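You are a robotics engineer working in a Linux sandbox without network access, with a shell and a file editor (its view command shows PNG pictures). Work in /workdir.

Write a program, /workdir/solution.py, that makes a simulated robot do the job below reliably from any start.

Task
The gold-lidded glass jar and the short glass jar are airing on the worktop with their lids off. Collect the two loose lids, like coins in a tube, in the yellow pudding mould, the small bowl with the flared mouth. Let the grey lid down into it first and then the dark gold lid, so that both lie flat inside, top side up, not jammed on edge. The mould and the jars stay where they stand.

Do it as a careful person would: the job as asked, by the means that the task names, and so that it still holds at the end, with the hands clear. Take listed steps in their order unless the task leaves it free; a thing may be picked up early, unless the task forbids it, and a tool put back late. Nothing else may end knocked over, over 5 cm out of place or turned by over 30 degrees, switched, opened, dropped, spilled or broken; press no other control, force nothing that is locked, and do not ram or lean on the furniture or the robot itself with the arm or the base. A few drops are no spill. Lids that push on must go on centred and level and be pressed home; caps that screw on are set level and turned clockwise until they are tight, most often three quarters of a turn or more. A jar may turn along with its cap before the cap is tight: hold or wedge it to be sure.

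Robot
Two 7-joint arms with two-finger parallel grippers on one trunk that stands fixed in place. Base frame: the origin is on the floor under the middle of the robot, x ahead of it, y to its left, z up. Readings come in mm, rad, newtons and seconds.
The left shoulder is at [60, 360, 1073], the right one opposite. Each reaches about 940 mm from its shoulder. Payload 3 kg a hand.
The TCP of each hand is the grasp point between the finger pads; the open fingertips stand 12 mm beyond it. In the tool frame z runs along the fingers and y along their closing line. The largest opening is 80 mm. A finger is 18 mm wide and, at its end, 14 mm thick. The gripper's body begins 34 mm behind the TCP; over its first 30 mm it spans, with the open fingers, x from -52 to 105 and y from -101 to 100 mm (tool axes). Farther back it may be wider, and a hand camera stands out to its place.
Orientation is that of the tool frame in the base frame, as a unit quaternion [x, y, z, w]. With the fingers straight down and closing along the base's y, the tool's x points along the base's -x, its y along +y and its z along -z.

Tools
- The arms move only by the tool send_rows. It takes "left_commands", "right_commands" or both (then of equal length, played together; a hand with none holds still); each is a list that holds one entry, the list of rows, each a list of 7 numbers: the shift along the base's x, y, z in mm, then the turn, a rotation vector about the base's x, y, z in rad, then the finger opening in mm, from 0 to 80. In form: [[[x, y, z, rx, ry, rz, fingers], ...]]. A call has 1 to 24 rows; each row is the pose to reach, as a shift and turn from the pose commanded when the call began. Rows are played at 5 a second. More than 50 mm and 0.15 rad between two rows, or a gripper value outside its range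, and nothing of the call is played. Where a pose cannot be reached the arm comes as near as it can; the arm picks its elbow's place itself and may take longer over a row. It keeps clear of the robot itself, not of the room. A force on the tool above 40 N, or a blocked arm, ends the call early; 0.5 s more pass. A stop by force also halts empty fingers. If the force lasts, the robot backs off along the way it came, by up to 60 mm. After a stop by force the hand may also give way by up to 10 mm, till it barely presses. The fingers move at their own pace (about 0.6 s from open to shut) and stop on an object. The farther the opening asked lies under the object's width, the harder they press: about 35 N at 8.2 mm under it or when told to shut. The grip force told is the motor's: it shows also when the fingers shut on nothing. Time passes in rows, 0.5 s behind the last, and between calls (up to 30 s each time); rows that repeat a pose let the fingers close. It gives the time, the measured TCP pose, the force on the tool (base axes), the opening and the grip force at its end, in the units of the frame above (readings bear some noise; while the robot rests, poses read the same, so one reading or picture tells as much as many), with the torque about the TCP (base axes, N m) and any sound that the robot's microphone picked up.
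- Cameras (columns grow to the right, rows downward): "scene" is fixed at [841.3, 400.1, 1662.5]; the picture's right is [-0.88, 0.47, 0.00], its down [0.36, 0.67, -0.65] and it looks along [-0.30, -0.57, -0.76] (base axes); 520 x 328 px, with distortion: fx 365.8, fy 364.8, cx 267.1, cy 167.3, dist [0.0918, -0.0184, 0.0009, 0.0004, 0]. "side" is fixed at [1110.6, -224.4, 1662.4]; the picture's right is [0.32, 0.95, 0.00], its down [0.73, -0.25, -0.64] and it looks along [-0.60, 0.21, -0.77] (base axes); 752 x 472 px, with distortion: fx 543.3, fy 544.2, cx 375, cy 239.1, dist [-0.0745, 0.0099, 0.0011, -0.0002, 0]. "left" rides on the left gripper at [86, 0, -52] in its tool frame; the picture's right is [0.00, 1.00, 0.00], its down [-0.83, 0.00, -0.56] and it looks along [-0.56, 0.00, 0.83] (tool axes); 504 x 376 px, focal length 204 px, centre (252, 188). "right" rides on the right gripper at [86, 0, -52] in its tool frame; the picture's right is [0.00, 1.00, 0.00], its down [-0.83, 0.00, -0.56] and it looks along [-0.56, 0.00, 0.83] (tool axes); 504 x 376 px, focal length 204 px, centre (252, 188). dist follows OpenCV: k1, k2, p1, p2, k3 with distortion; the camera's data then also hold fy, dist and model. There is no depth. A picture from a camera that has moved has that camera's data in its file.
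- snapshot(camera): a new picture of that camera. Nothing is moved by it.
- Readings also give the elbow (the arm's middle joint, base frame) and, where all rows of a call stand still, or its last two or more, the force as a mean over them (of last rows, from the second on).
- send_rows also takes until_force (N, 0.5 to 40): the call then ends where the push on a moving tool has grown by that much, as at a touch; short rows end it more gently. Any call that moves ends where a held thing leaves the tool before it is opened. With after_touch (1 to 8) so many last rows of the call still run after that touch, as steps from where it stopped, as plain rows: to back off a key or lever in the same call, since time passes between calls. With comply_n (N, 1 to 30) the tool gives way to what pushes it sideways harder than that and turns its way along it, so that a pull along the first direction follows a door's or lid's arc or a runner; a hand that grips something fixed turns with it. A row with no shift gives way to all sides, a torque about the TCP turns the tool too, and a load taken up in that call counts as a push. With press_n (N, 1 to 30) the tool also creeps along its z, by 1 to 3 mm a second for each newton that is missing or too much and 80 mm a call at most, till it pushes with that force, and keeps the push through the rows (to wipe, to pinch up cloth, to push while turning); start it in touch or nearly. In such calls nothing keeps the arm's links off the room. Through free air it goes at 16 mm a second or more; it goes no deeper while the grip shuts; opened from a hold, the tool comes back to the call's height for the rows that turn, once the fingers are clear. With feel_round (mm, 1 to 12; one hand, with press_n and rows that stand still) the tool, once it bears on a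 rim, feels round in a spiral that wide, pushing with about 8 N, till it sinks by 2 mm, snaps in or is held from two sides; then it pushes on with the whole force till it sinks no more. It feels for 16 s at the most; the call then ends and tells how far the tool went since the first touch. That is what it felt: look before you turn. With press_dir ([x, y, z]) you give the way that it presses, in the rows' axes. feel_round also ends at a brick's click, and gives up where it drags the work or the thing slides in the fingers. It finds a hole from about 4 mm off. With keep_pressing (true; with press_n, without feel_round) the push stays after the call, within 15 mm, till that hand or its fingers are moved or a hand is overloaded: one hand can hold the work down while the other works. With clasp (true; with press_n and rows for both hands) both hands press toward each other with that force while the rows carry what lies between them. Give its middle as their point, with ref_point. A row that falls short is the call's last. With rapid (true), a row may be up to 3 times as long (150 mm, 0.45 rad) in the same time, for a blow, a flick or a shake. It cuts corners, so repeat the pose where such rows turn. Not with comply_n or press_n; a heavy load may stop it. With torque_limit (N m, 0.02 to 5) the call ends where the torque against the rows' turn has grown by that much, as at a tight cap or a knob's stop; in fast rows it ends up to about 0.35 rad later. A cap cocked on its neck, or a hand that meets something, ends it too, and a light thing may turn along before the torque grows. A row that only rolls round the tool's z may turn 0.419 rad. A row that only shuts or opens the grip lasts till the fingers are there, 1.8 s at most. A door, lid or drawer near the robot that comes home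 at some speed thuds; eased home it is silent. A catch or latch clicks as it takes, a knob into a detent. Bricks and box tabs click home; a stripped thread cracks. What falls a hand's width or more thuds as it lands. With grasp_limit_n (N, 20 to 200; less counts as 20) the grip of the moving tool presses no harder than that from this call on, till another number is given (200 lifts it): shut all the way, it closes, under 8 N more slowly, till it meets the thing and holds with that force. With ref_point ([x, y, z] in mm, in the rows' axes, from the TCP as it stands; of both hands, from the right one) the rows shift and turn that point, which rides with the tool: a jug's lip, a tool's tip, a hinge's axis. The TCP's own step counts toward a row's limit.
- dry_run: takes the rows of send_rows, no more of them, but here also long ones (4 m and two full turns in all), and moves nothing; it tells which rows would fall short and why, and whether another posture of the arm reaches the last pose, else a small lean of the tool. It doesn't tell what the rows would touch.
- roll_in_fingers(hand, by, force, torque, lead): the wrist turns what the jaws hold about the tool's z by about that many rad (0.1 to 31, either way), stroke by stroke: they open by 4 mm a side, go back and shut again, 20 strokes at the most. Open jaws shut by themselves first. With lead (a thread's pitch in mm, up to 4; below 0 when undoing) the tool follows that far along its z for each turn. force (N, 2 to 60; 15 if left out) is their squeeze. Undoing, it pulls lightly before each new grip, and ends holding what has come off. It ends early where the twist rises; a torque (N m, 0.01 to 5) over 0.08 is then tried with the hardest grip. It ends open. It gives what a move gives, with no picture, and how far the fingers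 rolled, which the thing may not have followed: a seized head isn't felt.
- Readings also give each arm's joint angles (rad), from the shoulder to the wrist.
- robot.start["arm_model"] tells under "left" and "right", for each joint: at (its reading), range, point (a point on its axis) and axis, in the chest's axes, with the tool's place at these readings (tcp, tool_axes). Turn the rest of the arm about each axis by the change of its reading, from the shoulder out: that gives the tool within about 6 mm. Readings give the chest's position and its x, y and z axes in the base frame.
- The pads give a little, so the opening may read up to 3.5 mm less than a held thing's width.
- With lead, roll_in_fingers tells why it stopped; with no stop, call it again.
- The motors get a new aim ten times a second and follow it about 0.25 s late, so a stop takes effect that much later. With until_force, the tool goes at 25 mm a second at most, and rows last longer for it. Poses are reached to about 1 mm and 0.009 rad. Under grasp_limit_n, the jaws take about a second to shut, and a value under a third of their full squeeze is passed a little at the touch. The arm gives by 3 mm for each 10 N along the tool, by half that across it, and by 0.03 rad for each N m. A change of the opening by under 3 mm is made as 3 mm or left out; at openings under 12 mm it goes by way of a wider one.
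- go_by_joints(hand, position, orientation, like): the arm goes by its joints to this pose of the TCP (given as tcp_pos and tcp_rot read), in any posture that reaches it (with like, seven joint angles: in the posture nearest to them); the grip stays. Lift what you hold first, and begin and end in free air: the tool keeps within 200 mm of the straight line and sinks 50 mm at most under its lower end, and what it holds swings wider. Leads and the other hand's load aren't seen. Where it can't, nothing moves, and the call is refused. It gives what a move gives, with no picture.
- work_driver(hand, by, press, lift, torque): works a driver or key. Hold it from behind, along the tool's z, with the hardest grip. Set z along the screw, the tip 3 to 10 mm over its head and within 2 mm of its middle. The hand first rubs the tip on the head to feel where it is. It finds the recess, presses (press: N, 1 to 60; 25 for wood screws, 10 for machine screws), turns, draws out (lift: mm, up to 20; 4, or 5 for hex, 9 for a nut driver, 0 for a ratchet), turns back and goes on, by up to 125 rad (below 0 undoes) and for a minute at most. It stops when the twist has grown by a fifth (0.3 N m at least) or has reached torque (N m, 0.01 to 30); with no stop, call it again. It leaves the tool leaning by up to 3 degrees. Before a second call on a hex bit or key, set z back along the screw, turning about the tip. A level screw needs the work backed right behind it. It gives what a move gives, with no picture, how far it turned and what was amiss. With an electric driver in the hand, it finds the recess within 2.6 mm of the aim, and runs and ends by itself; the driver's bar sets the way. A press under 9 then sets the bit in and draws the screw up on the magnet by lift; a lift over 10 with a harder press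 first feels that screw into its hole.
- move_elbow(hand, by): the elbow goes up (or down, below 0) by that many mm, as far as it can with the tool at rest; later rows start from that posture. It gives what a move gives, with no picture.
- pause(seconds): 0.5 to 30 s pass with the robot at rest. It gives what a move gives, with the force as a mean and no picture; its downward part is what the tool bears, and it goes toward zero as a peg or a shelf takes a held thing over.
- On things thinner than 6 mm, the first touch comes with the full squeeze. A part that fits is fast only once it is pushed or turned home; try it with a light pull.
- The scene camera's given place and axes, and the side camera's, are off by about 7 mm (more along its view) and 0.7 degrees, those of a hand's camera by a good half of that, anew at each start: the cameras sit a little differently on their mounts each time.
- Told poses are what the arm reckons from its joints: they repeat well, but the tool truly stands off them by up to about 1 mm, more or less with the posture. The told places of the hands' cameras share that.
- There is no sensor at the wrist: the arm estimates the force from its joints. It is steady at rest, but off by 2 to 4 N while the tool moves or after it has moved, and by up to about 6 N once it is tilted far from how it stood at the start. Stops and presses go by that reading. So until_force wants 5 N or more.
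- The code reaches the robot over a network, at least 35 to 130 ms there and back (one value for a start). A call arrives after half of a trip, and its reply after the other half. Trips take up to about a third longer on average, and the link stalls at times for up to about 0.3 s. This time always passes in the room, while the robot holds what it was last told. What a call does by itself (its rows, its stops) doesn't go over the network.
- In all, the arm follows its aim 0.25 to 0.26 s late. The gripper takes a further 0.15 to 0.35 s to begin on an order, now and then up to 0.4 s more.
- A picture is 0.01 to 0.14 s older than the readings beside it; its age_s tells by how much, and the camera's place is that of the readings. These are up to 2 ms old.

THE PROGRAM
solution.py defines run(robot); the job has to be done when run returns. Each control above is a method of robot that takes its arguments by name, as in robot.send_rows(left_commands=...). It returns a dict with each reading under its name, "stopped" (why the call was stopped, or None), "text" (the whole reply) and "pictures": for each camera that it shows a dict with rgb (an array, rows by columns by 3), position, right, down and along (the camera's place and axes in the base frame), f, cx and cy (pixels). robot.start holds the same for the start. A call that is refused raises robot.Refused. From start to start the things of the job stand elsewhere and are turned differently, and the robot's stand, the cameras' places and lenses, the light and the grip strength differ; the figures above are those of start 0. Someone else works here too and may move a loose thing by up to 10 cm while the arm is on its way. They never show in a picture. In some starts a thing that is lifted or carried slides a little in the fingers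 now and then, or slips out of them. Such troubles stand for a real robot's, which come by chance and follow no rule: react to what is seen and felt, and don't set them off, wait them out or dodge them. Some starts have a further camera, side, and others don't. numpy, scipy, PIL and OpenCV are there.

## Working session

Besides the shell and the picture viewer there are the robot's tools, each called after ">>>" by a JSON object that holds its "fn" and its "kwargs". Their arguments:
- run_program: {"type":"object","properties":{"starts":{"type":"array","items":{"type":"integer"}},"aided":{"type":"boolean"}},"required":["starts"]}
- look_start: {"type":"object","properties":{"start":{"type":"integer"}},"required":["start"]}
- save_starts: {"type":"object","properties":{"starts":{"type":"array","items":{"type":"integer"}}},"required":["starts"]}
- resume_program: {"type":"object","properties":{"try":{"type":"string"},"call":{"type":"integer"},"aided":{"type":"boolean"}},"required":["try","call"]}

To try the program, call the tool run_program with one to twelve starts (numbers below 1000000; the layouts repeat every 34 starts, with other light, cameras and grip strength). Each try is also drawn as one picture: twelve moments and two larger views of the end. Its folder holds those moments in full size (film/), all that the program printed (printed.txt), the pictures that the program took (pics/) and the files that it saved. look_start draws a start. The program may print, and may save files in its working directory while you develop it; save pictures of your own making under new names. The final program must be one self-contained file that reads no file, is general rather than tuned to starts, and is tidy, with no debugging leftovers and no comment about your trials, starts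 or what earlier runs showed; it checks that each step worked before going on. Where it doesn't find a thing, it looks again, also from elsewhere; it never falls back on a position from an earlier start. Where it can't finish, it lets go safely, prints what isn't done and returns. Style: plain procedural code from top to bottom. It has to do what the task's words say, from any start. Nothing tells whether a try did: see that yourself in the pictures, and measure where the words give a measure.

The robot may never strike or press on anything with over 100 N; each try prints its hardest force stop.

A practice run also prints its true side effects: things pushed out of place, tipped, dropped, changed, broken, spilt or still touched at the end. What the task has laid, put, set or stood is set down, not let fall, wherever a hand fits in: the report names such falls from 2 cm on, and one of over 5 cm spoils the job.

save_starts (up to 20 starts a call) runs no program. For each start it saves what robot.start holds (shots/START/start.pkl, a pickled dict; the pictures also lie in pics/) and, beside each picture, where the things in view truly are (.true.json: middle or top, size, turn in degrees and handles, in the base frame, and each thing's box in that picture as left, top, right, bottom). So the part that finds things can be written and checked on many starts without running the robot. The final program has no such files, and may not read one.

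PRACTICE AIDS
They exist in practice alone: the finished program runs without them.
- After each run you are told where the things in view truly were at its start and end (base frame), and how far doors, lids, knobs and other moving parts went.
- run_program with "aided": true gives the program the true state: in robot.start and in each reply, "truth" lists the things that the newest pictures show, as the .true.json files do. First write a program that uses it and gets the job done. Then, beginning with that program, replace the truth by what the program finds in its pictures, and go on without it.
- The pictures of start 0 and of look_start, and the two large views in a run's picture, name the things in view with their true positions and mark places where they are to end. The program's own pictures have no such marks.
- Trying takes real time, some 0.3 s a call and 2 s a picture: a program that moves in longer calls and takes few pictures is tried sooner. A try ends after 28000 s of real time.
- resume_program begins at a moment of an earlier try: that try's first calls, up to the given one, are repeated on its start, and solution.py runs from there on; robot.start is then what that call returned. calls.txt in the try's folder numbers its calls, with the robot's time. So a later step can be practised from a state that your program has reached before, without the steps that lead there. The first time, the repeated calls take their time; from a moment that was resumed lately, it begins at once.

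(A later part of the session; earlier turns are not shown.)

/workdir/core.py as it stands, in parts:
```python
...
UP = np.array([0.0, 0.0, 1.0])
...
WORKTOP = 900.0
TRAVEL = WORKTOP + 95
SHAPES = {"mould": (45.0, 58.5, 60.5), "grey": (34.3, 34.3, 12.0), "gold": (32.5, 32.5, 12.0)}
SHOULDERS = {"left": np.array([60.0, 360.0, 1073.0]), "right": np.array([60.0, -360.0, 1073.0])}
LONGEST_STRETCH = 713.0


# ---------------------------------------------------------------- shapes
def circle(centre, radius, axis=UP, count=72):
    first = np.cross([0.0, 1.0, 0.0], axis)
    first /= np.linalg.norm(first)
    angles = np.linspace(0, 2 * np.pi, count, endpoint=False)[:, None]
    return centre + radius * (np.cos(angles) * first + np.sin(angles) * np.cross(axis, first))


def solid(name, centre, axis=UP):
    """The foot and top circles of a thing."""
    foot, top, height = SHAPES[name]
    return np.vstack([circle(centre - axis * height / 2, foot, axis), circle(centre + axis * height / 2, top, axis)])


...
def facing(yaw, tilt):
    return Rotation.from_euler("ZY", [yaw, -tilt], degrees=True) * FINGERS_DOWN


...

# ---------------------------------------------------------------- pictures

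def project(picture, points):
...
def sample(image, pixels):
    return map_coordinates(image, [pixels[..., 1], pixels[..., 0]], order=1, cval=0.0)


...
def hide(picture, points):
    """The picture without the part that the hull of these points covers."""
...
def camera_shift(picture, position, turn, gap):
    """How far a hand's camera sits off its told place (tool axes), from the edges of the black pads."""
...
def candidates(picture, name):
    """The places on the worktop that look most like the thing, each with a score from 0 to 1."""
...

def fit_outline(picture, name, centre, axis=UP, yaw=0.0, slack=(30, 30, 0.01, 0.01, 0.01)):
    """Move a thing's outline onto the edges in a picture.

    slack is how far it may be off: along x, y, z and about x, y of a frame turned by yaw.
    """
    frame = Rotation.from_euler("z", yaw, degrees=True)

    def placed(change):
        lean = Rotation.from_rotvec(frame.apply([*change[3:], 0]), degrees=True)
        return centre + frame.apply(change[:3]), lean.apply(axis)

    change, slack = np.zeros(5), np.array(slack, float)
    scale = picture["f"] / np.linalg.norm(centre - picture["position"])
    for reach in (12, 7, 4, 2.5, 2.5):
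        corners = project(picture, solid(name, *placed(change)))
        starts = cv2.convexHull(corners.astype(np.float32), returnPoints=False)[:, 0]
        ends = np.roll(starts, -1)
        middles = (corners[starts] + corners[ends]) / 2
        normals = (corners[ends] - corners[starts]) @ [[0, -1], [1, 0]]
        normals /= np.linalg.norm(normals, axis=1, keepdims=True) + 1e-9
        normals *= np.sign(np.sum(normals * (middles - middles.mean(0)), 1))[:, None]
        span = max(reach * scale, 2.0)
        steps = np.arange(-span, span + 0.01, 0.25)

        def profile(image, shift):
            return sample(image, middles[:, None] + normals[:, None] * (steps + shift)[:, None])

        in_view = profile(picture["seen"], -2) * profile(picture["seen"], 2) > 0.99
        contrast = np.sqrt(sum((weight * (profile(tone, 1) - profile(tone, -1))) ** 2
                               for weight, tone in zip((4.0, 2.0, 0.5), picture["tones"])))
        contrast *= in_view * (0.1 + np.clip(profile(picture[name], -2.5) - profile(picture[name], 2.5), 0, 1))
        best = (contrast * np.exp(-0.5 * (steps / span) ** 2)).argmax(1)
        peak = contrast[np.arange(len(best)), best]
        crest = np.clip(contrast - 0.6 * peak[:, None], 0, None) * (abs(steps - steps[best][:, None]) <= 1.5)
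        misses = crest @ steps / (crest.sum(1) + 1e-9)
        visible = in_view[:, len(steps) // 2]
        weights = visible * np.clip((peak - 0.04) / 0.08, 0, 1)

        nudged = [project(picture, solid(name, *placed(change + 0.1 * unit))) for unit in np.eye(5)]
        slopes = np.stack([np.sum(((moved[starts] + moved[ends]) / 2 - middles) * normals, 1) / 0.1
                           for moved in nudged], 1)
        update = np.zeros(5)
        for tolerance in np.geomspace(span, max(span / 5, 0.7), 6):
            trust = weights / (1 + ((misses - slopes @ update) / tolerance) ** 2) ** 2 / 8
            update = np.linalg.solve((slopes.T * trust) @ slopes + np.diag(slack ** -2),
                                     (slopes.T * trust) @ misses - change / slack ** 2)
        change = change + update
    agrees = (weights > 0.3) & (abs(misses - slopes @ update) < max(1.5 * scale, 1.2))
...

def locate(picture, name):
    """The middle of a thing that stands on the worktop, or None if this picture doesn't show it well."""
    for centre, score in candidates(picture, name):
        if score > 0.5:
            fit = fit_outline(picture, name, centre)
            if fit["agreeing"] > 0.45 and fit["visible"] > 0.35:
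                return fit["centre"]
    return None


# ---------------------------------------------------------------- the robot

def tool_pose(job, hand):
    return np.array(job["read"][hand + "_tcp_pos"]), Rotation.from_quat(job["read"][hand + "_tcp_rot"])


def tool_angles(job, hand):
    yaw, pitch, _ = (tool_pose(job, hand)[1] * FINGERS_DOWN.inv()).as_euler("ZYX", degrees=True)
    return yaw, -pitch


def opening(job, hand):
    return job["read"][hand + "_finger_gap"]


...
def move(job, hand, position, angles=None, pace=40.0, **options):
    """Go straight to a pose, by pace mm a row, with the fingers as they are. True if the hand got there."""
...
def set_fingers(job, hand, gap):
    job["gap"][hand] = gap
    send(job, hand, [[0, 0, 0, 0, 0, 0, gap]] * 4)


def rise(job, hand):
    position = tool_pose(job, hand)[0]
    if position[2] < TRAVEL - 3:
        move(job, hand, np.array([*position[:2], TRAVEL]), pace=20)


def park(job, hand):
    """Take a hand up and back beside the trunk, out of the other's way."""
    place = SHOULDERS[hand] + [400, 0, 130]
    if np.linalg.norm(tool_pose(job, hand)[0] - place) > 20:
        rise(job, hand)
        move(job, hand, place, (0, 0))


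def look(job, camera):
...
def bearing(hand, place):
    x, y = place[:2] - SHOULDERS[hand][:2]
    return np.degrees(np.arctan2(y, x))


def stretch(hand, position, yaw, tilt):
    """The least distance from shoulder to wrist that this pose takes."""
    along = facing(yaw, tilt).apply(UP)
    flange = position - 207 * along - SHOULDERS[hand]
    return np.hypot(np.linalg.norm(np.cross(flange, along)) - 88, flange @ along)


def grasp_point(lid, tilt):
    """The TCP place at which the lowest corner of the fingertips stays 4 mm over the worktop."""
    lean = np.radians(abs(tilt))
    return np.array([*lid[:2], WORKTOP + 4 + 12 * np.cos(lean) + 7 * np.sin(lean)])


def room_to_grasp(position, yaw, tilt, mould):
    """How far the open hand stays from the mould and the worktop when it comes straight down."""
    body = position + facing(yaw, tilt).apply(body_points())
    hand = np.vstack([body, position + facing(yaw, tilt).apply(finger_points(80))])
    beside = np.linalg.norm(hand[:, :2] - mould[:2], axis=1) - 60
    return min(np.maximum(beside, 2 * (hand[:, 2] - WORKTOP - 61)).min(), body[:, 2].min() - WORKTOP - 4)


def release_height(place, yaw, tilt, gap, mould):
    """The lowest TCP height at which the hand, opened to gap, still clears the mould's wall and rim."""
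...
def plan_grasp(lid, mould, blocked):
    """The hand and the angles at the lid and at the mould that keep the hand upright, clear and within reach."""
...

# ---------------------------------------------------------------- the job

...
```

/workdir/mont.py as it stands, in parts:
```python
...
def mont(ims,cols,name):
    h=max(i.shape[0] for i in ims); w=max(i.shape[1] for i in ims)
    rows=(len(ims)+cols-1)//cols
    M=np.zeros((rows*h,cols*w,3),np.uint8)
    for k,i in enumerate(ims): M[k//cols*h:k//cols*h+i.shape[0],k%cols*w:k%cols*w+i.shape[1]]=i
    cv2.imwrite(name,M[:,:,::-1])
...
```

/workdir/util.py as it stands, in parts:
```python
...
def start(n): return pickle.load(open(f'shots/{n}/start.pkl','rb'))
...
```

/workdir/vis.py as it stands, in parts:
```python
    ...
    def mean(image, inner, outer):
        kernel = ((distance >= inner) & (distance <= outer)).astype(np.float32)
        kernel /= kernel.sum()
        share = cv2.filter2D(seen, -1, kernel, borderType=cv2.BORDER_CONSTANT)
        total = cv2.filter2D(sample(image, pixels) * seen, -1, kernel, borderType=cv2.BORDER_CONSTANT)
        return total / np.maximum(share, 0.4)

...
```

View /workdir/runs/006_start0/film.png

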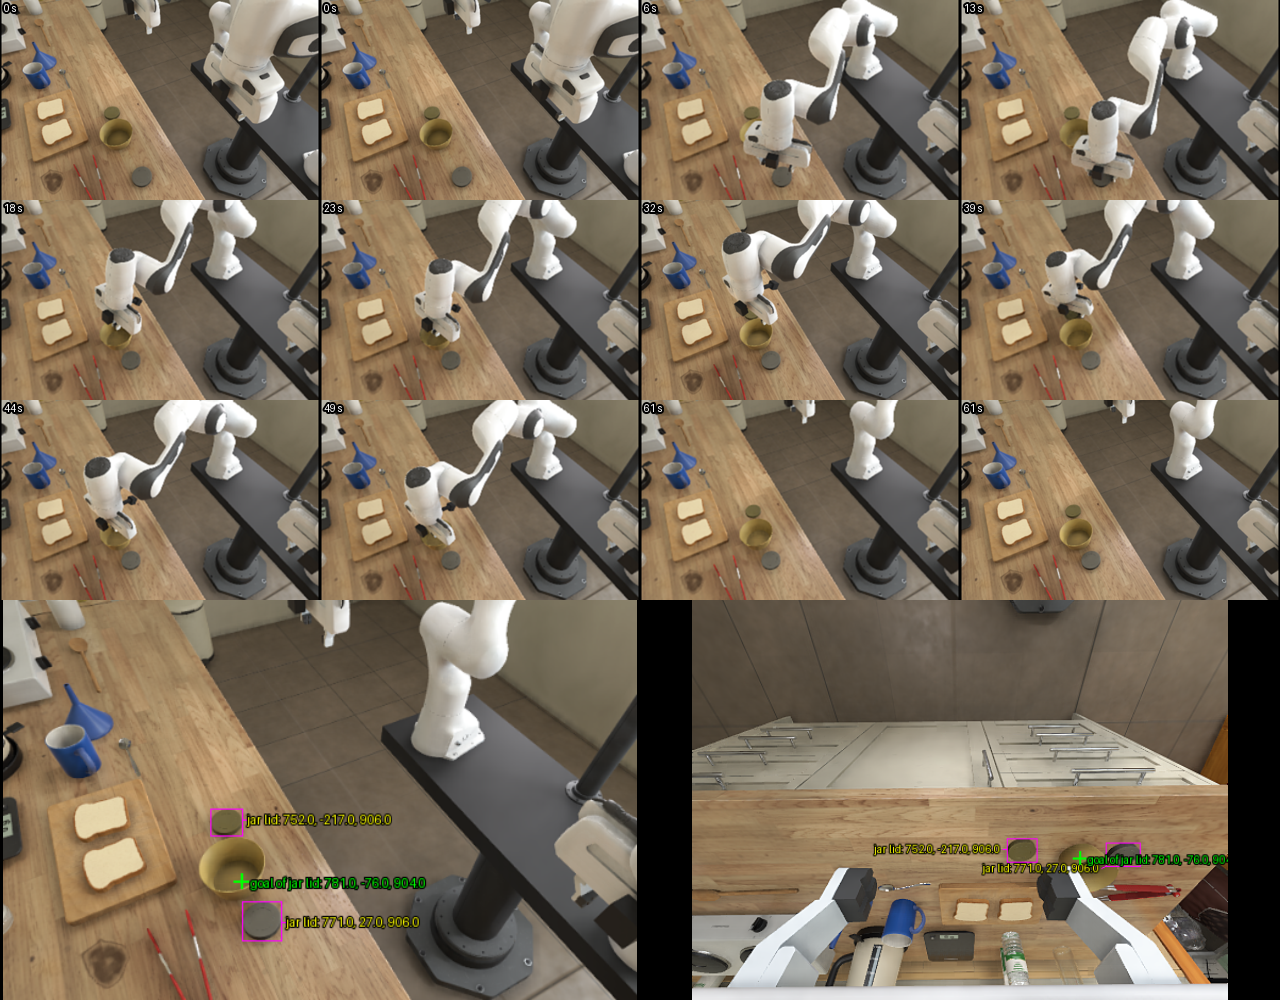

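```bash
cd /workdir && cat dbg.py mont.py && cat > lg.py <<'EOF'
import pickle,numpy as np,cv2,importlib,sys
import core
from core import *
from mont import mont
def load(run): return pickle.load(open(f'runs/{run}/log.pkl','rb'))
class FR:
    def __init__(s,e): s.e=e
    def snapshot(s,camera): return {'pictures':{camera:dict(s.e['pic'])}}
def relook(e):
    job={'robot':FR(e),'read':e['read'],'shift':e['shift']}
    return job,core.look(job,e['cam'])
def tile(p,fits,centre,half=130,zoom=3,label='',truth=None):
    c=project(p,np.array(centre,float)[None])[0]
    M=np.array([[zoom,0,zoom*(half-c[0])],[0,zoom,zoom*(half-c[1])]],float)
    im=cv2.warpAffine(p['rgb'],M,(2*half*zoom,2*half*zoom),flags=cv2.INTER_CUBIC)
    se=cv2.warpAffine(p['seen'],M,(2*half*zoom,2*half*zoom))
    im=(im*(0.75+0.25*se[...,None])).astype(np.uint8)
    T=lambda q:(q@M[:,:2].T+M[:,2])
    for f in fits:
        mid,n,mi,w,ag,sc=f['dbg']
        for a,b,ww,g in zip(T(mid),T(mid+n*mi[:,None]),w,ag):
            cv2.circle(im,tuple(a.round().astype(int).tolist()),1,(0,0,255),-1)
            if ww>0.3: cv2.circle(im,tuple(b.round().astype(int).tolist()),2,(0,255,0) if g else (255,0,0),-1)
    if truth is not None:
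        for q in T(project(p,truth)): cv2.circle(im,tuple(q.round().astype(int).tolist()),1,(255,255,255),-1)
    cv2.putText(im,label,(4,16),0,0.55,(255,255,0),1)
    return im
EOF
cat > t1.py <<'EOF'
from lg import *
ims=[]
for run,i,name in (('006_start19',14,'gold'),('006_start19',4,'grey'),('006_start19',5,'grey'),('006_start19',11,None)):
    L=load(run); e=L[i]; job,p=relook(e)
    m=np.array(e['truth']['mould'][0]); m[2]=930.25
    print(run,i,e['cam'],e['truth'],e['mould'],tool_angles(job,e['cam']))
    q=p
    if name: q=hide(p,solid(name,np.array(e['truth'][name][0])))
    print(candidates(q,'mould'))
    f=fit_outline(q,'mould',m); print(f['centre']-m,f['visible'],f['agreeing'])
    ims.append(tile(p,[f],m,label=f'{run} {i}',truth=solid('mould',m),half=110))
cv2.imwrite('v/a.png',np.vstack([np.hstack(ims[:2]),np.hstack(ims[2:])])[:,:,::-1])
EOF
python3 t1.py
```

```text
from util import *
from mont import mont
import vis
def tile(c,f,name,size=300):
    mid,nor,gaps,w,ag,sc=f['dbg']
    ce=mid.mean(0); r=max(np.abs(mid-ce).max()*1.5,25); s=size/(2*r)
    M=np.array([[s,0,size/2-s*ce[0]],[0,s,size/2-s*ce[1]]])
    a=cv2.warpAffine(c['rgb'],M,(size,size),flags=cv2.INTER_CUBIC)
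    b=cv2.warpAffine((np.dstack([c[name],c['wood']*0.6,1-c['seen']])*255).astype(np.uint8),M,(size,size))
    for m,n,g,ww,k in zip(mid,nor,gaps,w,ag):
        q=M@[*m,1];cv2.circle(a,tuple(q.round().astype(int).tolist()),0,(0,255,255),-1)
        if ww>0.1:
            q=M@[*(m+n*g),1];cv2.circle(a,tuple(q.round().astype(int).tolist()),1,(0,255,0) if k else (255,0,0),-1)
    return np.vstack([a,b])
from util import *
import cv2,sys
def mont(ims,cols,name):
    h=max(i.shape[0] for i in ims); w=max(i.shape[1] for i in ims)
    rows=(len(ims)+cols-1)//cols
    M=np.zeros((rows*h,cols*w,3),np.uint8)
    for k,i in enumerate(ims): M[k//cols*h:k//cols*h+i.shape[0],k%cols*w:k%cols*w+i.shape[1]]=i
    cv2.imwrite(name,M[:,:,::-1])
if __name__=='__main__':
  for cam in ('scene','right','side','left'):
    for b in range(3):
        ims=[]
        for n in range(b*12,b*12+12):
            i=start(n)['pictures'][cam]['rgb'].copy()
            cv2.putText(i,str(n),(5,20),0,0.7,(255,0,0),2)
            ims.append(i)
        mont(ims,3 if cam=='side' else 4,f'v/{cam}{b}.png')
006_start19 14 right {'grey': ([863.0, 37.0, 910.0], 0), 'mould': ([863.0, 36.0, 930.0], 0), 'gold': ([865.0, 38.0, 983.0], 3)} [862.12928291  36.3190046  930.25001955] (np.float64(26.282787958910262), np.float64(32.807632977558))
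[(array([852.  ,  28.  , 930.25]), np.float32(0.75845057)), (array([920.  ,  68.  , 930.25]), np.float32(0.4173492))]
[-1.07661245e+00 -5.91077458e-01 -1.92421187e-05] 0.7432432432432432 0.6
006_start19 4 left {'grey': ([810.0, 150.0, 983.0], 0), 'mould': ([863.0, 37.0, 930.0], 0), 'gold': ([810.0, -160.0, 906.0], 0)} [864.91817548  32.78338808 930.25003817] (np.float64(-23.05773854482245), np.float64(19.656878532738386))
[(array([860.  ,  36.  , 930.25]), np.float32(0.6796384)), (array([828.  , 104.  , 930.25]), np.float32(0.6315991))]
[ 1.06251527e+00 -3.98426240e+00  1.70102921e-05] 0.6216216216216216 1.0
006_start19 5 left {'grey': ([864.0, 33.0, 983.0], 0), 'mould': ([863.0, 37.0, 930.0], 0), 'gold': ([810.0, -160.0, 906.0], 0)} [864.91817548  32.78338808 930.25003817] (np.float64(-21.81908263383577), np.float64(20.126918391928122))
[(array([856.  ,  40.  , 930.25]), np.float32(0.8941773)), (array([748.  , -56.  , 930.25]), np.float32(0.37402958))]
[-6.83815788e-01 -9.49337487e-01  1.82315902e-05] 0.6891891891891891 0.7254901960784313
006_start19 11 right {'grey': ([863.0, 37.0, 910.0], 0), 'mould': ([863.0, 36.0, 930.0], 0), 'gold': ([810.0, -160.0, 906.0], 0)} [862.12928291  36.3190046  930.25001955] (np.float64(14.775884324300796), np.float64(29.849557409667685))
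[(array([764.  , -52.  , 930.25]), np.float32(0.47872335)), (array([852.  ,  24.  , 930.25]), np.float32(0.43654752))]
[-3.35717975e+00 -7.50373570e-01 -2.08797702e-05] 0.7837837837837838 0.7241379310344828
```

View /workdir/v/a.png

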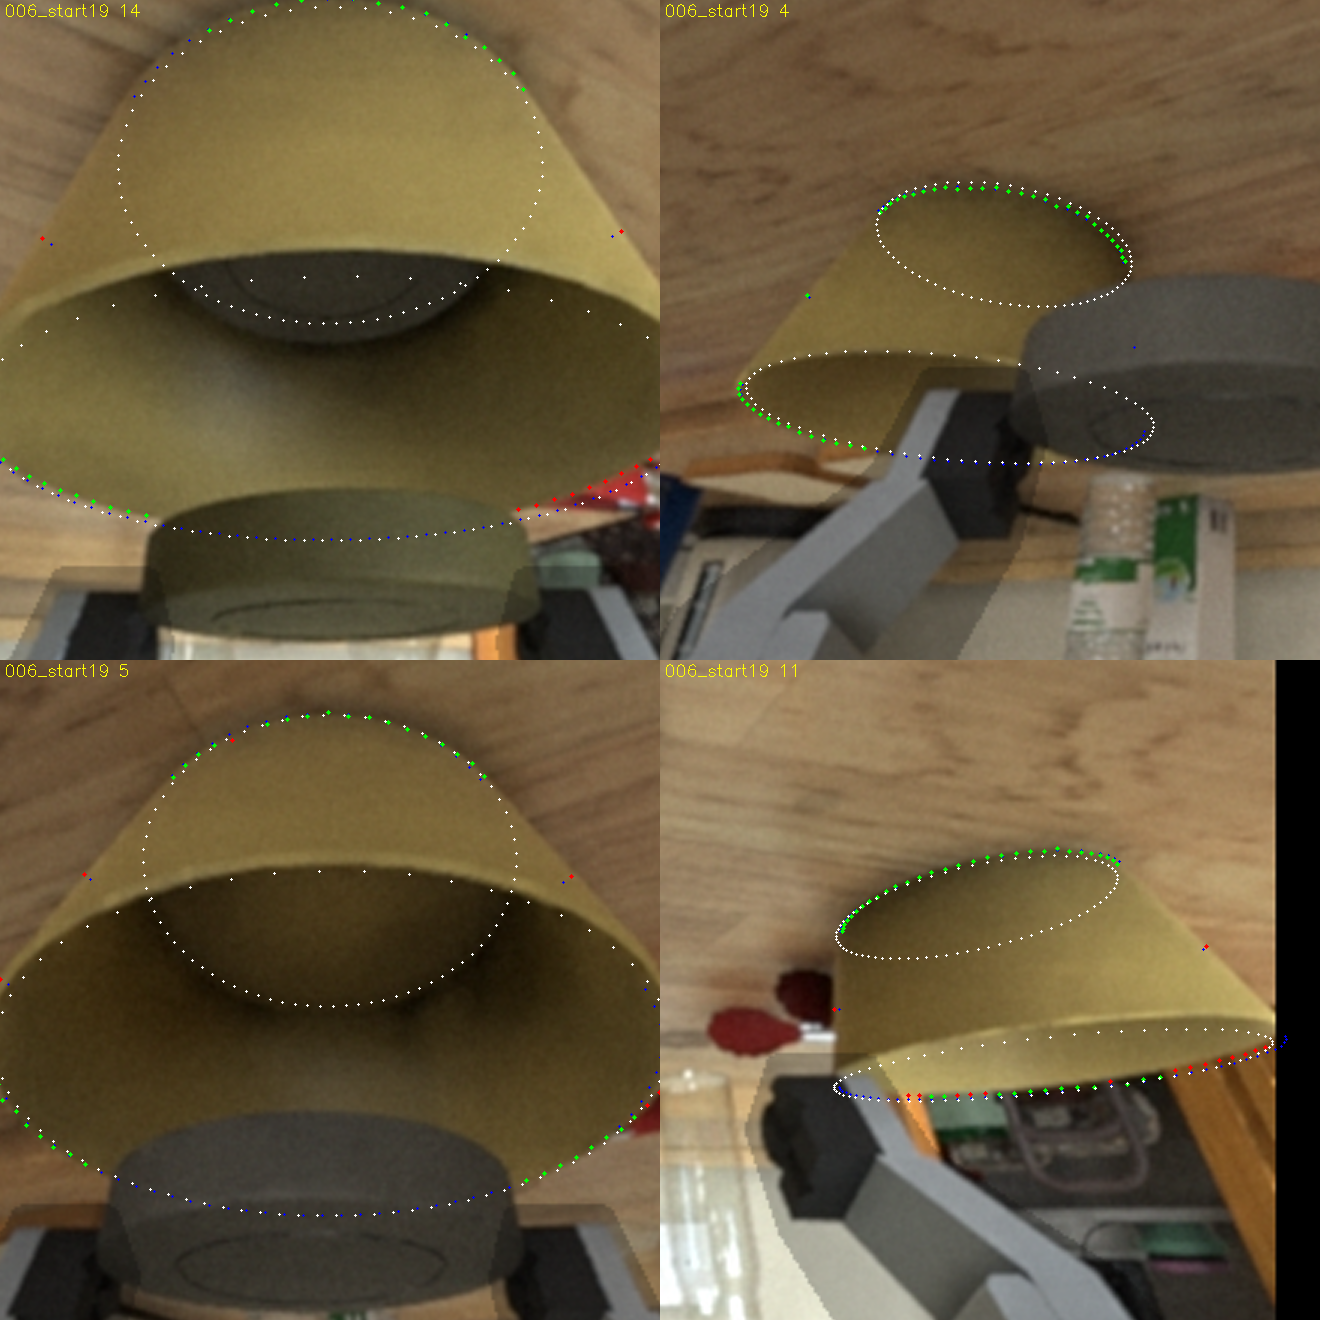

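```bash
cd /workdir && cat > t2.py <<'EOF'
from lg import *
ims=[]
for run in ('006_start19','006_start4','006_start9','006_start17','006_start3','006_start0'):
    L=load(run)
    for i,e in enumerate(L):
        if e['cam'] in SHOULDERS and 1050<e['read'][e['cam']+'_tcp_pos'][2]<1070:
            job,p=relook(e)
            m=np.array(e['truth']['mould'][0]); m[2]=930.25
            top='gold' if e['truth'].get('gold',([0,0,0],0))[0][2]>915 else 'grey'
            c=np.array(e['truth'][top][0])
            ims.append(tile(p,[],m,label=f'{run} {i} {top}',truth=circle(c+[0,0,6],SHAPES[top][0],count=24),half=80,zoom=2))
mont(ims,4,'v/a.png')
EOF
python3 t2.py
```

```text
(no output)
```

View /workdir/v/a.png

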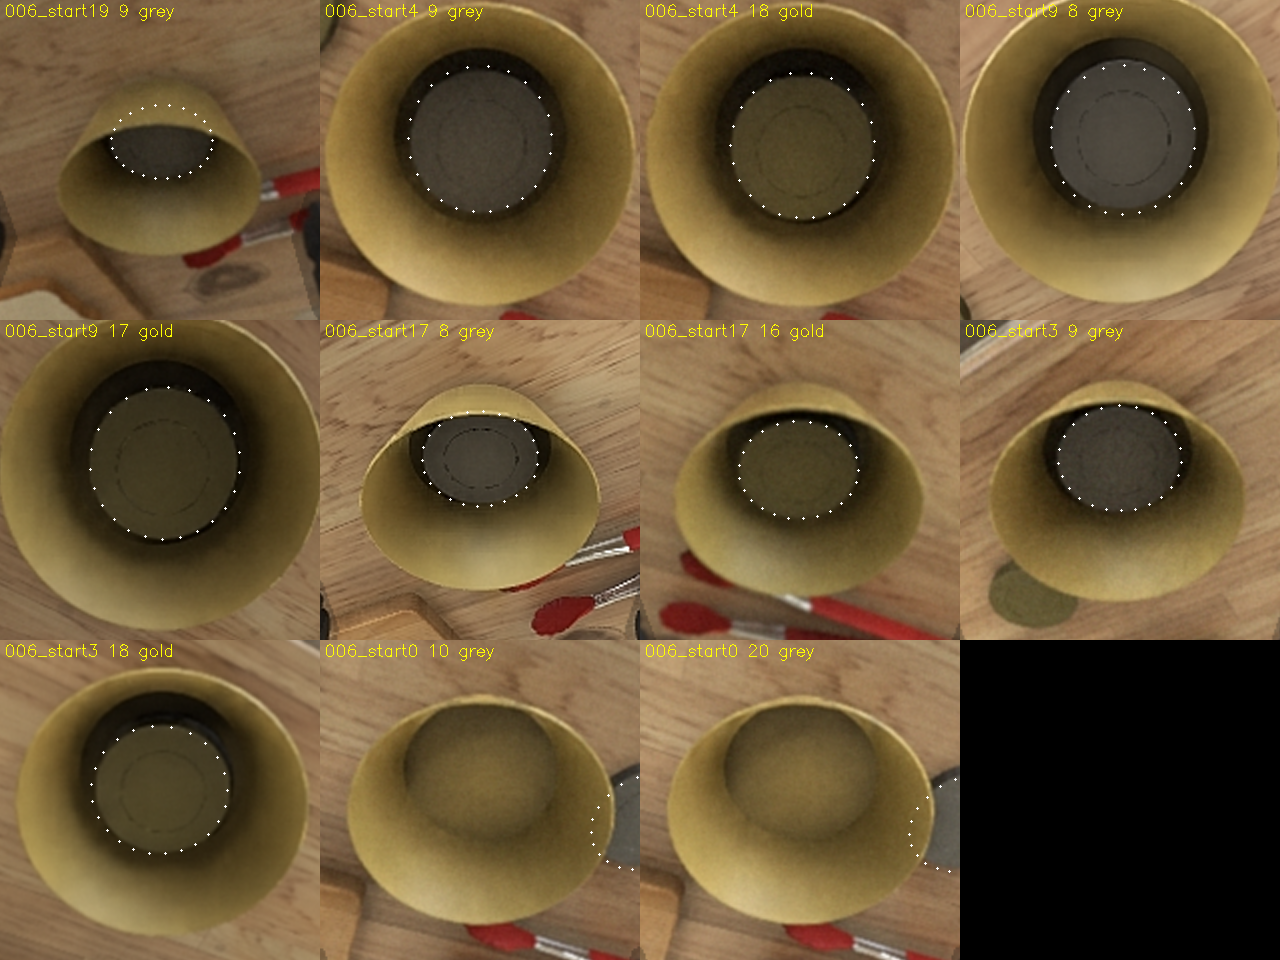

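```bash
cd /workdir && cp core.py core_v1.py && python3 - <<'EOF'
s=open('core.py').read()
old=s[s.index("        corners = project(picture, solid(name, *placed(change)))"):s.index("        normals /= np.linalg.norm")]
new='''        corners = project(picture, solid(name, *placed(change)))
        hull = cv2.convexHull(corners.astype(np.float32), returnPoints=False)[:, 0]
        hull = np.append(hull, hull[0])
        lengths = np.append(0, np.cumsum(np.linalg.norm(np.diff(corners[hull], axis=0), axis=1)))
        sides, shares = np.divmod(np.interp((np.arange(90) + 0.5) / 90 * lengths[-1], lengths, np.arange(len(hull))), 1)
        starts, ends, shares = hull[sides.astype(int)], hull[sides.astype(int) + 1], shares[:, None]
        middles = corners[starts] * (1 - shares) + corners[ends] * shares
        normals = (corners[ends] - corners[starts]) @ [[0, -1], [1, 0]]
'''
s=s.replace(old,new)
s=s.replace("""np.sum(((moved[starts] + moved[ends]) / 2 - middles) * normals, 1) / 0.1""","""np.sum((moved[starts] * (1 - shares) + moved[ends] * shares - middles) * normals, 1) / 0.1""")
open('core.py','w').write(s)
EOF
cat > t3.py <<'EOF'
from lg import *
import glob,os
from scipy.optimize import minimize
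D=[]
for run in sorted(glob.glob('runs/'+(sys.argv[1] if len(sys.argv)>1 else '006')+'_*')):
    run=os.path.basename(run); L=load(run)
    for i,e in enumerate(L):
        if e['cam'] not in SHOULDERS or 'mould' not in e['truth']: continue
        job,p=relook(e); pos,turn=tool_pose(job,e['cam'])
        m=np.array(e['truth']['mould'][0]); m[2]=930.25
        held=None
        for n in('grey','gold'):
            if n in e['truth'] and e['truth'][n][0][2]>935: p=hide(p,solid(n,np.array(e['truth'][n][0]))); held=n
        if np.linalg.norm(pos[:2]-m[:2])<20 and pos[2]>985 and pos[2]<1000 and held or pos[2]>1050 and pos[2]<1070:
            D.append((run,i,p,m,tool_angles(job,e['cam']),pos[2]))
def ev(shape,pr=False):
    SHAPES['mould']=tuple(shape); E=[];A=[]
    for run,i,p,m,ang,z in D:
        m=np.array([m[0],m[1],900+shape[2]/2])
        f=fit_outline(p,'mould',m); d=Rotation.from_euler('z',-ang[0],degrees=True).apply(f['centre']-m)
        mi,w=f['dbg'][2],f['dbg'][3]
        E.append(d[:2]);A.append((f['agreeing'],np.sum(w*np.minimum(abs(mi),4))/w.sum()))
        if pr: print(run,i,int(z),np.round(ang),d[:2].round(1),'%.2f %.2f %.2f'%(f['visible'],*A[-1]))
    return np.array(E),np.array(A)
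if __name__=='__main__':
  E,A=ev(SHAPES['mould'],True); print(E.mean(0),E.std(0),A.mean(0))
  for foot in (45,46,47):
    for top in (58.5,59.5,60.5):
        for h in (59.5,60.5,61.5):
            E,A=ev((foot,top,h)); print(foot,top,h,E.mean(0).round(2),E.std(0).round(2),A.mean(0).round(3))
EOF
python3 t3.py
```

```text
006_start0 10 1059 [21.  0.] [-0.4 -1.1] 1.00 0.73 0.92
006_start0 20 1060 [22. -0.] [-0.5 -1.1] 1.00 0.74 0.95
006_start17 5 995 [-27.  13.] [-1.9 -0.2] 0.74 0.81 1.16
006_start17 8 1060 [-27.   0.] [-0.6 -0.2] 1.00 0.98 0.41
006_start17 13 995 [26.  5.] [-1.4 -0.3] 0.71 0.77 1.15
006_start17 16 1060 [25.  0.] [ 1.1 -1.1] 1.00 0.80 0.80
006_start19 5 994 [-22.  20.] [-2.6 -0.4] 0.77 0.68 1.37
006_start19 6 995 [-22.  20.] [-2.4 -0.3] 0.77 0.68 1.51
006_start19 9 1061 [-22.   0.] [1.4 0. ] 1.00 0.94 0.53
006_start19 14 994 [26. 33.] [-3.7 -0.3] 0.83 0.51 2.12
006_start3 5 995 [-31.   5.] [-2.  -0.2] 0.77 0.97 0.66
006_start3 6 995 [-31.   5.] [-1.9 -0.3] 0.68 0.79 1.11
006_start3 9 1060 [-31.   0.] [ 0.5 -0.8] 1.00 0.87 0.74
006_start3 14 995 [25.  3.] [-2.4  0.4] 0.68 0.82 1.13
006_start3 15 994 [25.  3.] [-2.4  0.5] 0.67 0.80 1.14
006_start3 18 1060 [25. -0.] [-0.9 -0.3] 1.00 0.74 0.91
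006_start4 5 994 [21.  5.] [-2.2 -0.3] 0.72 0.83 1.05
006_start4 6 995 [21.  5.] [-2.  -0.5] 0.67 0.73 1.19
006_start4 9 1060 [21.  0.] [-0.1 -1.1] 1.00 0.87 0.88
006_start4 15 994 [21. -5.] [-1.6 -0.8] 0.61 0.93 0.80
006_start4 18 1060 [21.  0.] [ 0.3 -0.6] 1.00 0.93 0.82
006_start9 5 994 [-30.  -0.] [-2.8  0.2] 0.64 1.00 0.57
006_start9 8 1060 [-30.  -0.] [-2.2  1.4] 1.00 0.70 0.98
006_start9 13 994 [31.  0.] [-2.  -0.7] 0.67 0.88 0.79
006_start9 14 995 [31.  0.] [-1.7 -1.1] 0.64 0.84 1.00
006_start9 17 1060 [31.  0.] [-0.8 -1.2] 1.00 0.81 0.83
[-1.35618516 -0.39719912] [1.22913289 0.58435711] [0.81384273 0.98246669]
45 58.5 59.5 [-1.24 -0.39] [1.19 0.63] [0.684 1.216]
45 58.5 60.5 [-1.36 -0.4 ] [1.23 0.58] [0.814 0.982]
45 58.5 61.5 [-1.51 -0.33] [1.15 0.59] [0.846 0.872]
45 59.5 59.5 [-0.3  -0.26] [1.01 0.51] [0.934 0.627]
45 59.5 60.5 [-0.44 -0.25] [0.95 0.56] [0.926 0.655]
45 59.5 61.5 [-0.63 -0.29] [0.92 0.67] [0.86  0.918]
45 60.5 59.5 [ 0.46 -0.17] [0.86 0.77] [0.916 0.681]
45 60.5 60.5 [ 0.24 -0.23] [0.87 0.91] [0.787 0.97 ]
45 60.5 61.5 [ 0.08 -0.19] [0.88 0.97] [0.687 1.22 ]
46 58.5 59.5 [-0.79 -0.58] [1.41 0.75] [0.655 1.294]
46 58.5 60.5 [-1.   -0.53] [1.37 0.66] [0.761 1.065]
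46 58.5 61.5 [-1.23 -0.35] [1.18 0.61] [0.806 0.92 ]
46 59.5 59.5 [-0.03 -0.33] [1.02 0.49] [0.891 0.737]
46 59.5 60.5 [-0.13 -0.31] [0.88 0.56] [0.888 0.787]
46 59.5 61.5 [-0.24 -0.28] [0.78 0.63] [0.825 1.026]
46 60.5 59.5 [ 0.79 -0.26] [0.83 0.77] [0.921 0.737]
46 60.5 60.5 [ 0.64 -0.26] [0.76 0.85] [0.779 1.046]
46 60.5 61.5 [ 0.6  -0.25] [0.79 0.9 ] [0.664 1.313]
47 58.5 59.5 [-0.42 -0.71] [1.77 0.81] [0.637 1.288]
47 58.5 60.5 [-0.84 -0.53] [1.59 0.66] [0.727 1.065]
47 58.5 61.5 [-1.16 -0.39] [1.28 0.62] [0.764 0.935]
47 59.5 59.5 [ 0.23 -0.41] [1.09 0.53] [0.841 0.855]
47 59.5 60.5 [ 0.02 -0.28] [0.88 0.58] [0.827 0.901]
47 59.5 61.5 [-0.15 -0.34] [0.77 0.67] [0.752 1.153]
47 60.5 59.5 [ 1.17 -0.27] [0.81 0.66] [0.889 0.845]
47 60.5 60.5 [ 1.11 -0.33] [0.77 0.8 ] [0.747 1.147]
47 60.5 61.5 [ 1.04 -0.3 ] [0.81 0.91] [0.636 1.405]
```

```bash
cd /workdir && python3 - <<'EOF'
s=open('core.py').read()
s=s.replace('"mould": (45.0, 58.5, 60.5)','"mould": (45.3, 59.8, 60.0)')
s=s.replace('''def solid(name, centre, axis=UP):
    """The foot and top circles of a thing."""
    foot, top, height = SHAPES[name]
''','''def solid(shape, centre, axis=UP):
    """The foot and top circles of a shape, which is given by their radii and its height."""
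    foot, top, height = shape
''')
s=s.replace("def fit_outline(picture, name, centre,","def fit_outline(picture, name, shape, centre,")
s=s.replace("solid(name, *placed(","solid(shape, *placed(")
a=s.index("def locate(picture, name):"); b=s.index("# ---------------------------------------------------------------- the robot")
s=s[:a]+'''def locate(picture, name, expected=None):
    """The middle of a thing that stands on the worktop, or None if this picture doesn't show it well."""
    guesses = [centre for centre, score in candidates(picture, name) if score > 0.5]
    for guess in ([] if expected is None else [expected]) + guesses:
        fit = fit_outline(picture, name, SHAPES[name], guess)
        if np.linalg.norm(fit["centre"] - guess) > 4:
            fit = fit_outline(picture, name, SHAPES[name], fit["centre"])
        if fit["agreeing"] > (0.7 if guess is expected else 0.45) and fit["visible"] > 0.35:
            return fit["centre"]
    return None


def lie_in_mould(picture, name, mould):
    """How a lid lies in the mould: "absent", "flat" or "askew", and the fit of its upper face."""
    radius = SHAPES[name][0]
    middle = np.array([*mould[:2], WORKTOP + FACE_HEIGHTS[name]])
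    mouth = np.zeros_like(picture["seen"])
    cv2.fillConvexPoly(mouth, project(picture, circle(mould + 30 * UP, 55)).round().astype(np.int32), 1.0)

    def tone(points):
        pixels = project(picture, points)
        pixels = pixels[sample(mouth, pixels) > 0.99]
        return np.array([np.median(sample(layer, pixels)) for layer in picture["tones"]])

    face = tone(np.vstack([circle(middle, 8), circle(middle, 16)]))
    wall = tone(circle(mould + 18 * UP, 52))
    distance = sum((weight * (layer - value)) ** 2 for weight, layer, value in zip((8, 8, 4), picture["tones"], face))
    picture = dict(picture, face=np.exp(-distance), seen=picture["seen"] * mouth)
    fit = fit_outline(picture, "face", (radius, radius, 0), middle, slack=(15, 15, 6, 15, 15))
    step = tone(circle(fit["centre"], radius - 4, fit["axis"])) - tone(circle(fit["centre"], radius + 3, fit["axis"]))
    lean = np.degrees(np.arccos(fit["axis"][2]))
    print("lie", name, (face - wall).round(2), step.round(2), fit["centre"].round(1), round(lean, 1), round(fit["agreeing"], 2), round(fit["visible"], 2))
    return "flat", fit


'''+s[b:]
s=s.replace('SHOULDERS = {','FACE_HEIGHTS = {"grey": 16.0, "gold": 28.0}\nSHOULDERS = {',1)
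a=s.index("# ---------------------------------------------------------------- the job")
s=s[:a].rstrip()+'''


def viewpoint(hand, place):
    """A pose within reach from which the hand's camera looks down on a place as steeply as it can."""
    yaw = bearing(hand, place)
    for back in range(55, 500, 10):
        tilt = min((back - 55) / 5, 20)
        camera = np.array([*place[:2], WORKTOP + 210]) + facing(yaw, 0).apply([back, 0, 0])
        position = camera - facing(yaw, tilt).apply([86, 0, -52])
        if stretch(hand, position, yaw, tilt) < LONGEST_STRETCH:
            break
    return position, (yaw, tilt)


# ---------------------------------------------------------------- the job

def use(job, hand):
    """Make this the working hand, with the other one out of its way."""
    park(job, "left" if hand == "right" else "right")
    job["hand"] = hand


def holds(job, name):
    return abs(opening(job, job["hand"]) - 2 * SHAPES[name][0]) < 3


def spot(job, picture, name):
    return locate(picture if name == "mould" else hide(picture, solid(SHAPES["mould"], job["mould"])), name)


def find(job, name):
    """Look for a thing on the worktop with every camera, and then from other places."""
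    for hand, place in [(None, None)] + SURVEY:
        if hand:
            use(job, hand)
            rise(job, hand)
            move(job, hand, *viewpoint(hand, np.array(place)))
        for camera in job["cameras"]:
            centre = spot(job, look(job, camera), name)
            if centre is not None:
                return centre
    return None


def pick(job, name, lid):
    """Take a lid from the worktop and lift it. Gives the hand's angles at the lid and for the mould, or None."""
    for _ in range(4):
        plan = plan_grasp(lid, job["mould"], job["blocked"])
        print(name, "at", lid.round(1), "mould", job["mould"].round(1), plan and (plan[0], np.round(plan[1:]).tolist()))
        if plan is None:
            return None
        hand, angles, angles_at_mould = plan
        use(job, hand)
        job["gap"][hand] = 80
        if not move(job, hand, np.array([*lid[:2], TRAVEL]), angles):
            job["blocked"].append(angles[0])
            continue
        lid = spot(job, look(job, hand), name)
        if lid is None:
            return None
        grasp = grasp_point(lid, angles[1])
        if np.linalg.norm(lid[:2] - tool_pose(job, hand)[0][:2]) < 25 and room_to_grasp(grasp, *angles, job["mould"]) > 6:
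            break
    else:
        return None
    if not (move(job, hand, np.array([*lid[:2], TRAVEL - 10]), angles)
            and move(job, hand, grasp + 20 * UP, angles, pace=20)
            and look(job, hand)
            and move(job, hand, grasp, angles, pace=4, until_force=8)):
        job["blocked"].append(angles[0])
        return None
    set_fingers(job, hand, 0)
    if not holds(job, name):
        set_fingers(job, hand, 80)
        return None
    away = lid[:2] - job["mould"][:2]
    distance = np.linalg.norm(away)
    if distance < 103:
        move(job, hand, grasp + [*away * (103 / distance - 1), 3], angles, pace=10)
    rise(job, hand)
    return angles, angles_at_mould


def lower(job, name, angles, angles_at_mould):
    """Carry the held lid over the mould, take it down as far as the fingers fit, and let it go."""
    hand, (yaw, tilt) = job["hand"], angles_at_mould
    look(job, hand)
    in_hand = facing(*angles).inv().apply([[0, 0, WORKTOP + 6 - grasp_point(job["mould"], angles[1])[2]], UP])
    ahead = facing(yaw, 0).apply([-1, 0, 0])
    place = np.array([*job["mould"][:2], TRAVEL])
    for _ in range(5):
        if not (holds(job, name) and move(job, hand, place, angles_at_mould, pace=30) and holds(job, name)):
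            return
        picture = look(job, hand)
        position, turn = tool_pose(job, hand)
        held = fit_outline(picture, name, SHAPES[name], position + turn.apply(in_hand[0]), turn.apply(in_hand[1]),
                           yaw, (8, 1, 5, 3, 12))
        mould = locate(hide(picture, solid(SHAPES[name], held["centre"], held["axis"])), "mould", job["mould"])
        if mould is None:
            print("no mould")
            return
        job["mould"] = mould
        place = np.array([*(mould - ahead * ((held["centre"] - position) @ ahead))[:2], TRAVEL])
        if np.linalg.norm(place - position) < 4:
            break
    gap = max(2 * SHAPES[name][0] + 3, opening(job, hand) + 3.2)
    depth = np.array([*place[:2], release_height(place, yaw, tilt, gap, mould)])
    if not (move(job, hand, place, angles_at_mould) and move(job, hand, depth, angles_at_mould, pace=4, until_force=8)):
        print("descent stopped")
    look(job, hand)
    set_fingers(job, hand, gap)
    set_fingers(job, hand, gap - 10)


def inspect(job, name):
    """Look down into the mould and tell how this lid lies in it."""
    hand = job["hand"]
    rise(job, hand)
    job["gap"][hand] = 80
    move(job, hand, *viewpoint(hand, job["mould"]))
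    picture = look(job, hand)
    mould = locate(picture, "mould", job["mould"])
    if mould is not None:
        job["mould"] = mould
    lie, fit = lie_in_mould(picture, name, job["mould"])
    T = job["robot"].tr()
    return "flat" if T[name][0][2] > 908 and np.linalg.norm(np.array(T[name][0][:2]) - job["mould"][:2]) < 50 else "absent"


def collect(job, name):
    job["blocked"] = []
    for _ in range(6):
        lid = find(job, name)
        grip = lid is not None and pick(job, name, lid)
        if grip:
            lower(job, name, *grip)
        if inspect(job, name) == "flat":
            return True
    return False


def run(robot):
    job = {"robot": robot, "read": robot.start, "gap": {"left": 80, "right": 80}, "shift": {}, "hand": "right",
           "cameras": [camera for camera in ("scene", "side", "left", "right") if camera in robot.start["pictures"]]}
    for hand in SHOULDERS:
        job["shift"][hand] = camera_shift(robot.start["pictures"][hand], *tool_pose(job, hand), opening(job, hand))
    job["mould"] = find(job, "mould")
    for name in ("grey", "gold"):
        if not collect(job, name):
            print("NOT DONE", name)
            break
    for hand in SHOULDERS:
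        park(job, hand)
'''
s=s.replace('LONGEST_STRETCH = 713.0\n','''LONGEST_STRETCH = 713.0
SURVEY = [("left", (700, 80)), ("left", (700, 300)), ("right", (700, -80)), ("right", (700, -300))]
''')
open('core.py','w').write(s)
EOF
cat > shim.py <<'EOF'


import pickle as _pk
_log=[]
_run,_look,_send,_fit=run,look,send,fit_outline
_f=open('trace.txt','w'); _print=print
def _p(*a): _print(*a,file=_f,flush=True)
def print(*a): _print(*a); _p(*a)
def _tr(T):
    o={}
    for t in T or []:
        if t['name']=='jar lid': o['grey' if max(t.get('size',[0]))>68 else 'gold']=(t['centre'],t.get('tilt'))
        if t['name']=='pudding mould': o['mould']=(t['centre'],t.get('tilt'))
        if t['name']=='flan mould' and 'mould' not in o: o['mould']=(t['top'],t.get('tilt'))
    return o
class _R:
    def __init__(s,r): s.r=r; s.start=r.start; s.Refused=r.Refused; s.last=None; s.T={}
    def __getattr__(s,k): return getattr(s.r,k)
    def snapshot(s,camera):
        s.last=s.r.snapshot(camera=camera); s.T.update(_tr(s.last.get('truth'))); return s.last
    def tr(s): return s.T
def look(job,camera):
    p=_look(job,camera); r=job['robot'].last; T=_tr(r.get('truth'))
    import sys
    _log.append(dict(cam=camera,pic=r['pictures'][camera],read={k:v for k,v in job['read'].items() if k not in('pictures','arm_model','truth')},truth=T,shift=dict(job['shift']),mould=job.get('mould'),by=sys._getframe(1).f_code.co_name,thing=sys._getframe(1).f_locals.get('name')))
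    _p('  #look',len(_log)-1,camera,_log[-1]['by'],' '.join(f"{k}={v[0]}/{v[1]}" for k,v in sorted(T.items())))
    return p
def fit_outline(picture,name,*a,**k):
    f=_fit(picture,name,*a,**k)
    _p('    #fit',name,f['centre'].round(1),'lean %.1f vis %.2f agr %.2f'%(np.degrees(np.arccos(min(1,f['axis'][2]))),f['visible'],f['agreeing']))
    return f
def send(job,hand,rows,**o):
    ok=_send(job,hand,rows,**o); r=job['read']
    _p('  #send',r['time'],hand,r[hand+'_tcp_pos'],np.round(tool_angles(job,hand)),'gap',r[hand+'_finger_gap'],r[hand+'_gripper_force'],'F',r[hand+'_ft_force'],(r['stopped'] or '')[:90],[k+':'+str(r[k])[:90] for k in r if any(w in k for w in('sound','heard','reach','short','micro'))] or '')
    if r['stopped']: _print('STOP',r['time'],r['stopped'][:70])
    return ok
def run(robot):
    try: _run(_R(robot))
    finally: _pk.dump(_log,open('log.pkl','wb'))
EOF
cat core.py shim.py > solution.py
cat > t4.py <<'EOF'
from lg import *
for run in ('006_start19','006_start4','006_start9','006_start17','006_start3','006_start0'):
    L=load(run)
    for i,e in enumerate(L):
        if e['cam'] in SHOULDERS and 1050<e['read'][e['cam']+'_tcp_pos'][2]<1070:
            job,p=relook(e)
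            m=locate(p,'mould',e['mould'])
            top='gold' if e['truth'].get('gold',([0,0,0],0))[0][2]>915 else 'grey'
            print(run,i,e['truth'][top],end=' '); lie_in_mould(p,top,m)
EOF
python3 t4.py
```

```text
006_start19 9 ([863.0, 37.0, 910.0], 0) lie grey [ 0.08  0.36 -0.56] [0.1  0.35 0.28] [862.4  35.5 915.6] 1.2 1.0 0.49
006_start4 9 ([739.0, -101.0, 910.0], 0) lie grey [ 0.11  0.44 -0.31] [0.11 0.34 0.54] [ 740.2 -100.   915. ] 0.7 0.99 1.0
006_start4 18 ([738.0, -101.0, 922.0], 0) lie gold [ 0.07  0.15 -0.17] [0.08 0.14 0.74] [ 739.6 -101.1  926.5] 2.1 1.0 1.0
006_start9 8 ([676.0, 12.0, 910.0], 0) lie grey [ 0.12  0.44 -0.29] [0.1  0.35 0.67] [673.9  13.3 915.6] 1.2 1.0 1.0
006_start9 17 ([674.0, 9.0, 922.0], 0) lie gold [ 0.07  0.13 -0.23] [0.07 0.1  0.73] [675.    8.4 926.6] 1.5 1.0 1.0
006_start17 8 ([780.0, -10.0, 910.0], 0) lie grey [ 0.08  0.35 -0.46] [0.1  0.4  0.62] [779.6  -9.6 915. ] 1.9 1.0 0.63
006_start17 16 ([780.0, -13.0, 922.0], 0) lie gold [ 0.04  0.06 -0.43] [0.06 0.15 0.57] [780.2 -13.6 927.6] 0.7 1.0 0.96
006_start3 9 ([739.0, -45.0, 910.0], 0) lie grey [ 0.09  0.39 -0.42] [0.11 0.4  0.73] [738.6 -46.2 916.7] 1.5 1.0 0.74
006_start3 18 ([740.0, -48.0, 922.0], 0) lie gold [ 0.07  0.14 -0.14] [0.06 0.14 0.54] [739.  -46.6 927.1] 0.4 1.0 1.0
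006_start0 10 ([771.0, 27.0, 906.0], 0) lie grey [-0.    0.04 -0.12] [0.01 0.04 0.07] [775.9 -71.  915.9] 0.8 0.11 0.99
006_start0 20 ([771.0, 27.0, 906.0], 0) lie grey [-0.    0.04 -0.12] [0.01 0.03 0.08] [776.4 -70.8 916. ] 0.8 0.08 1.0
```

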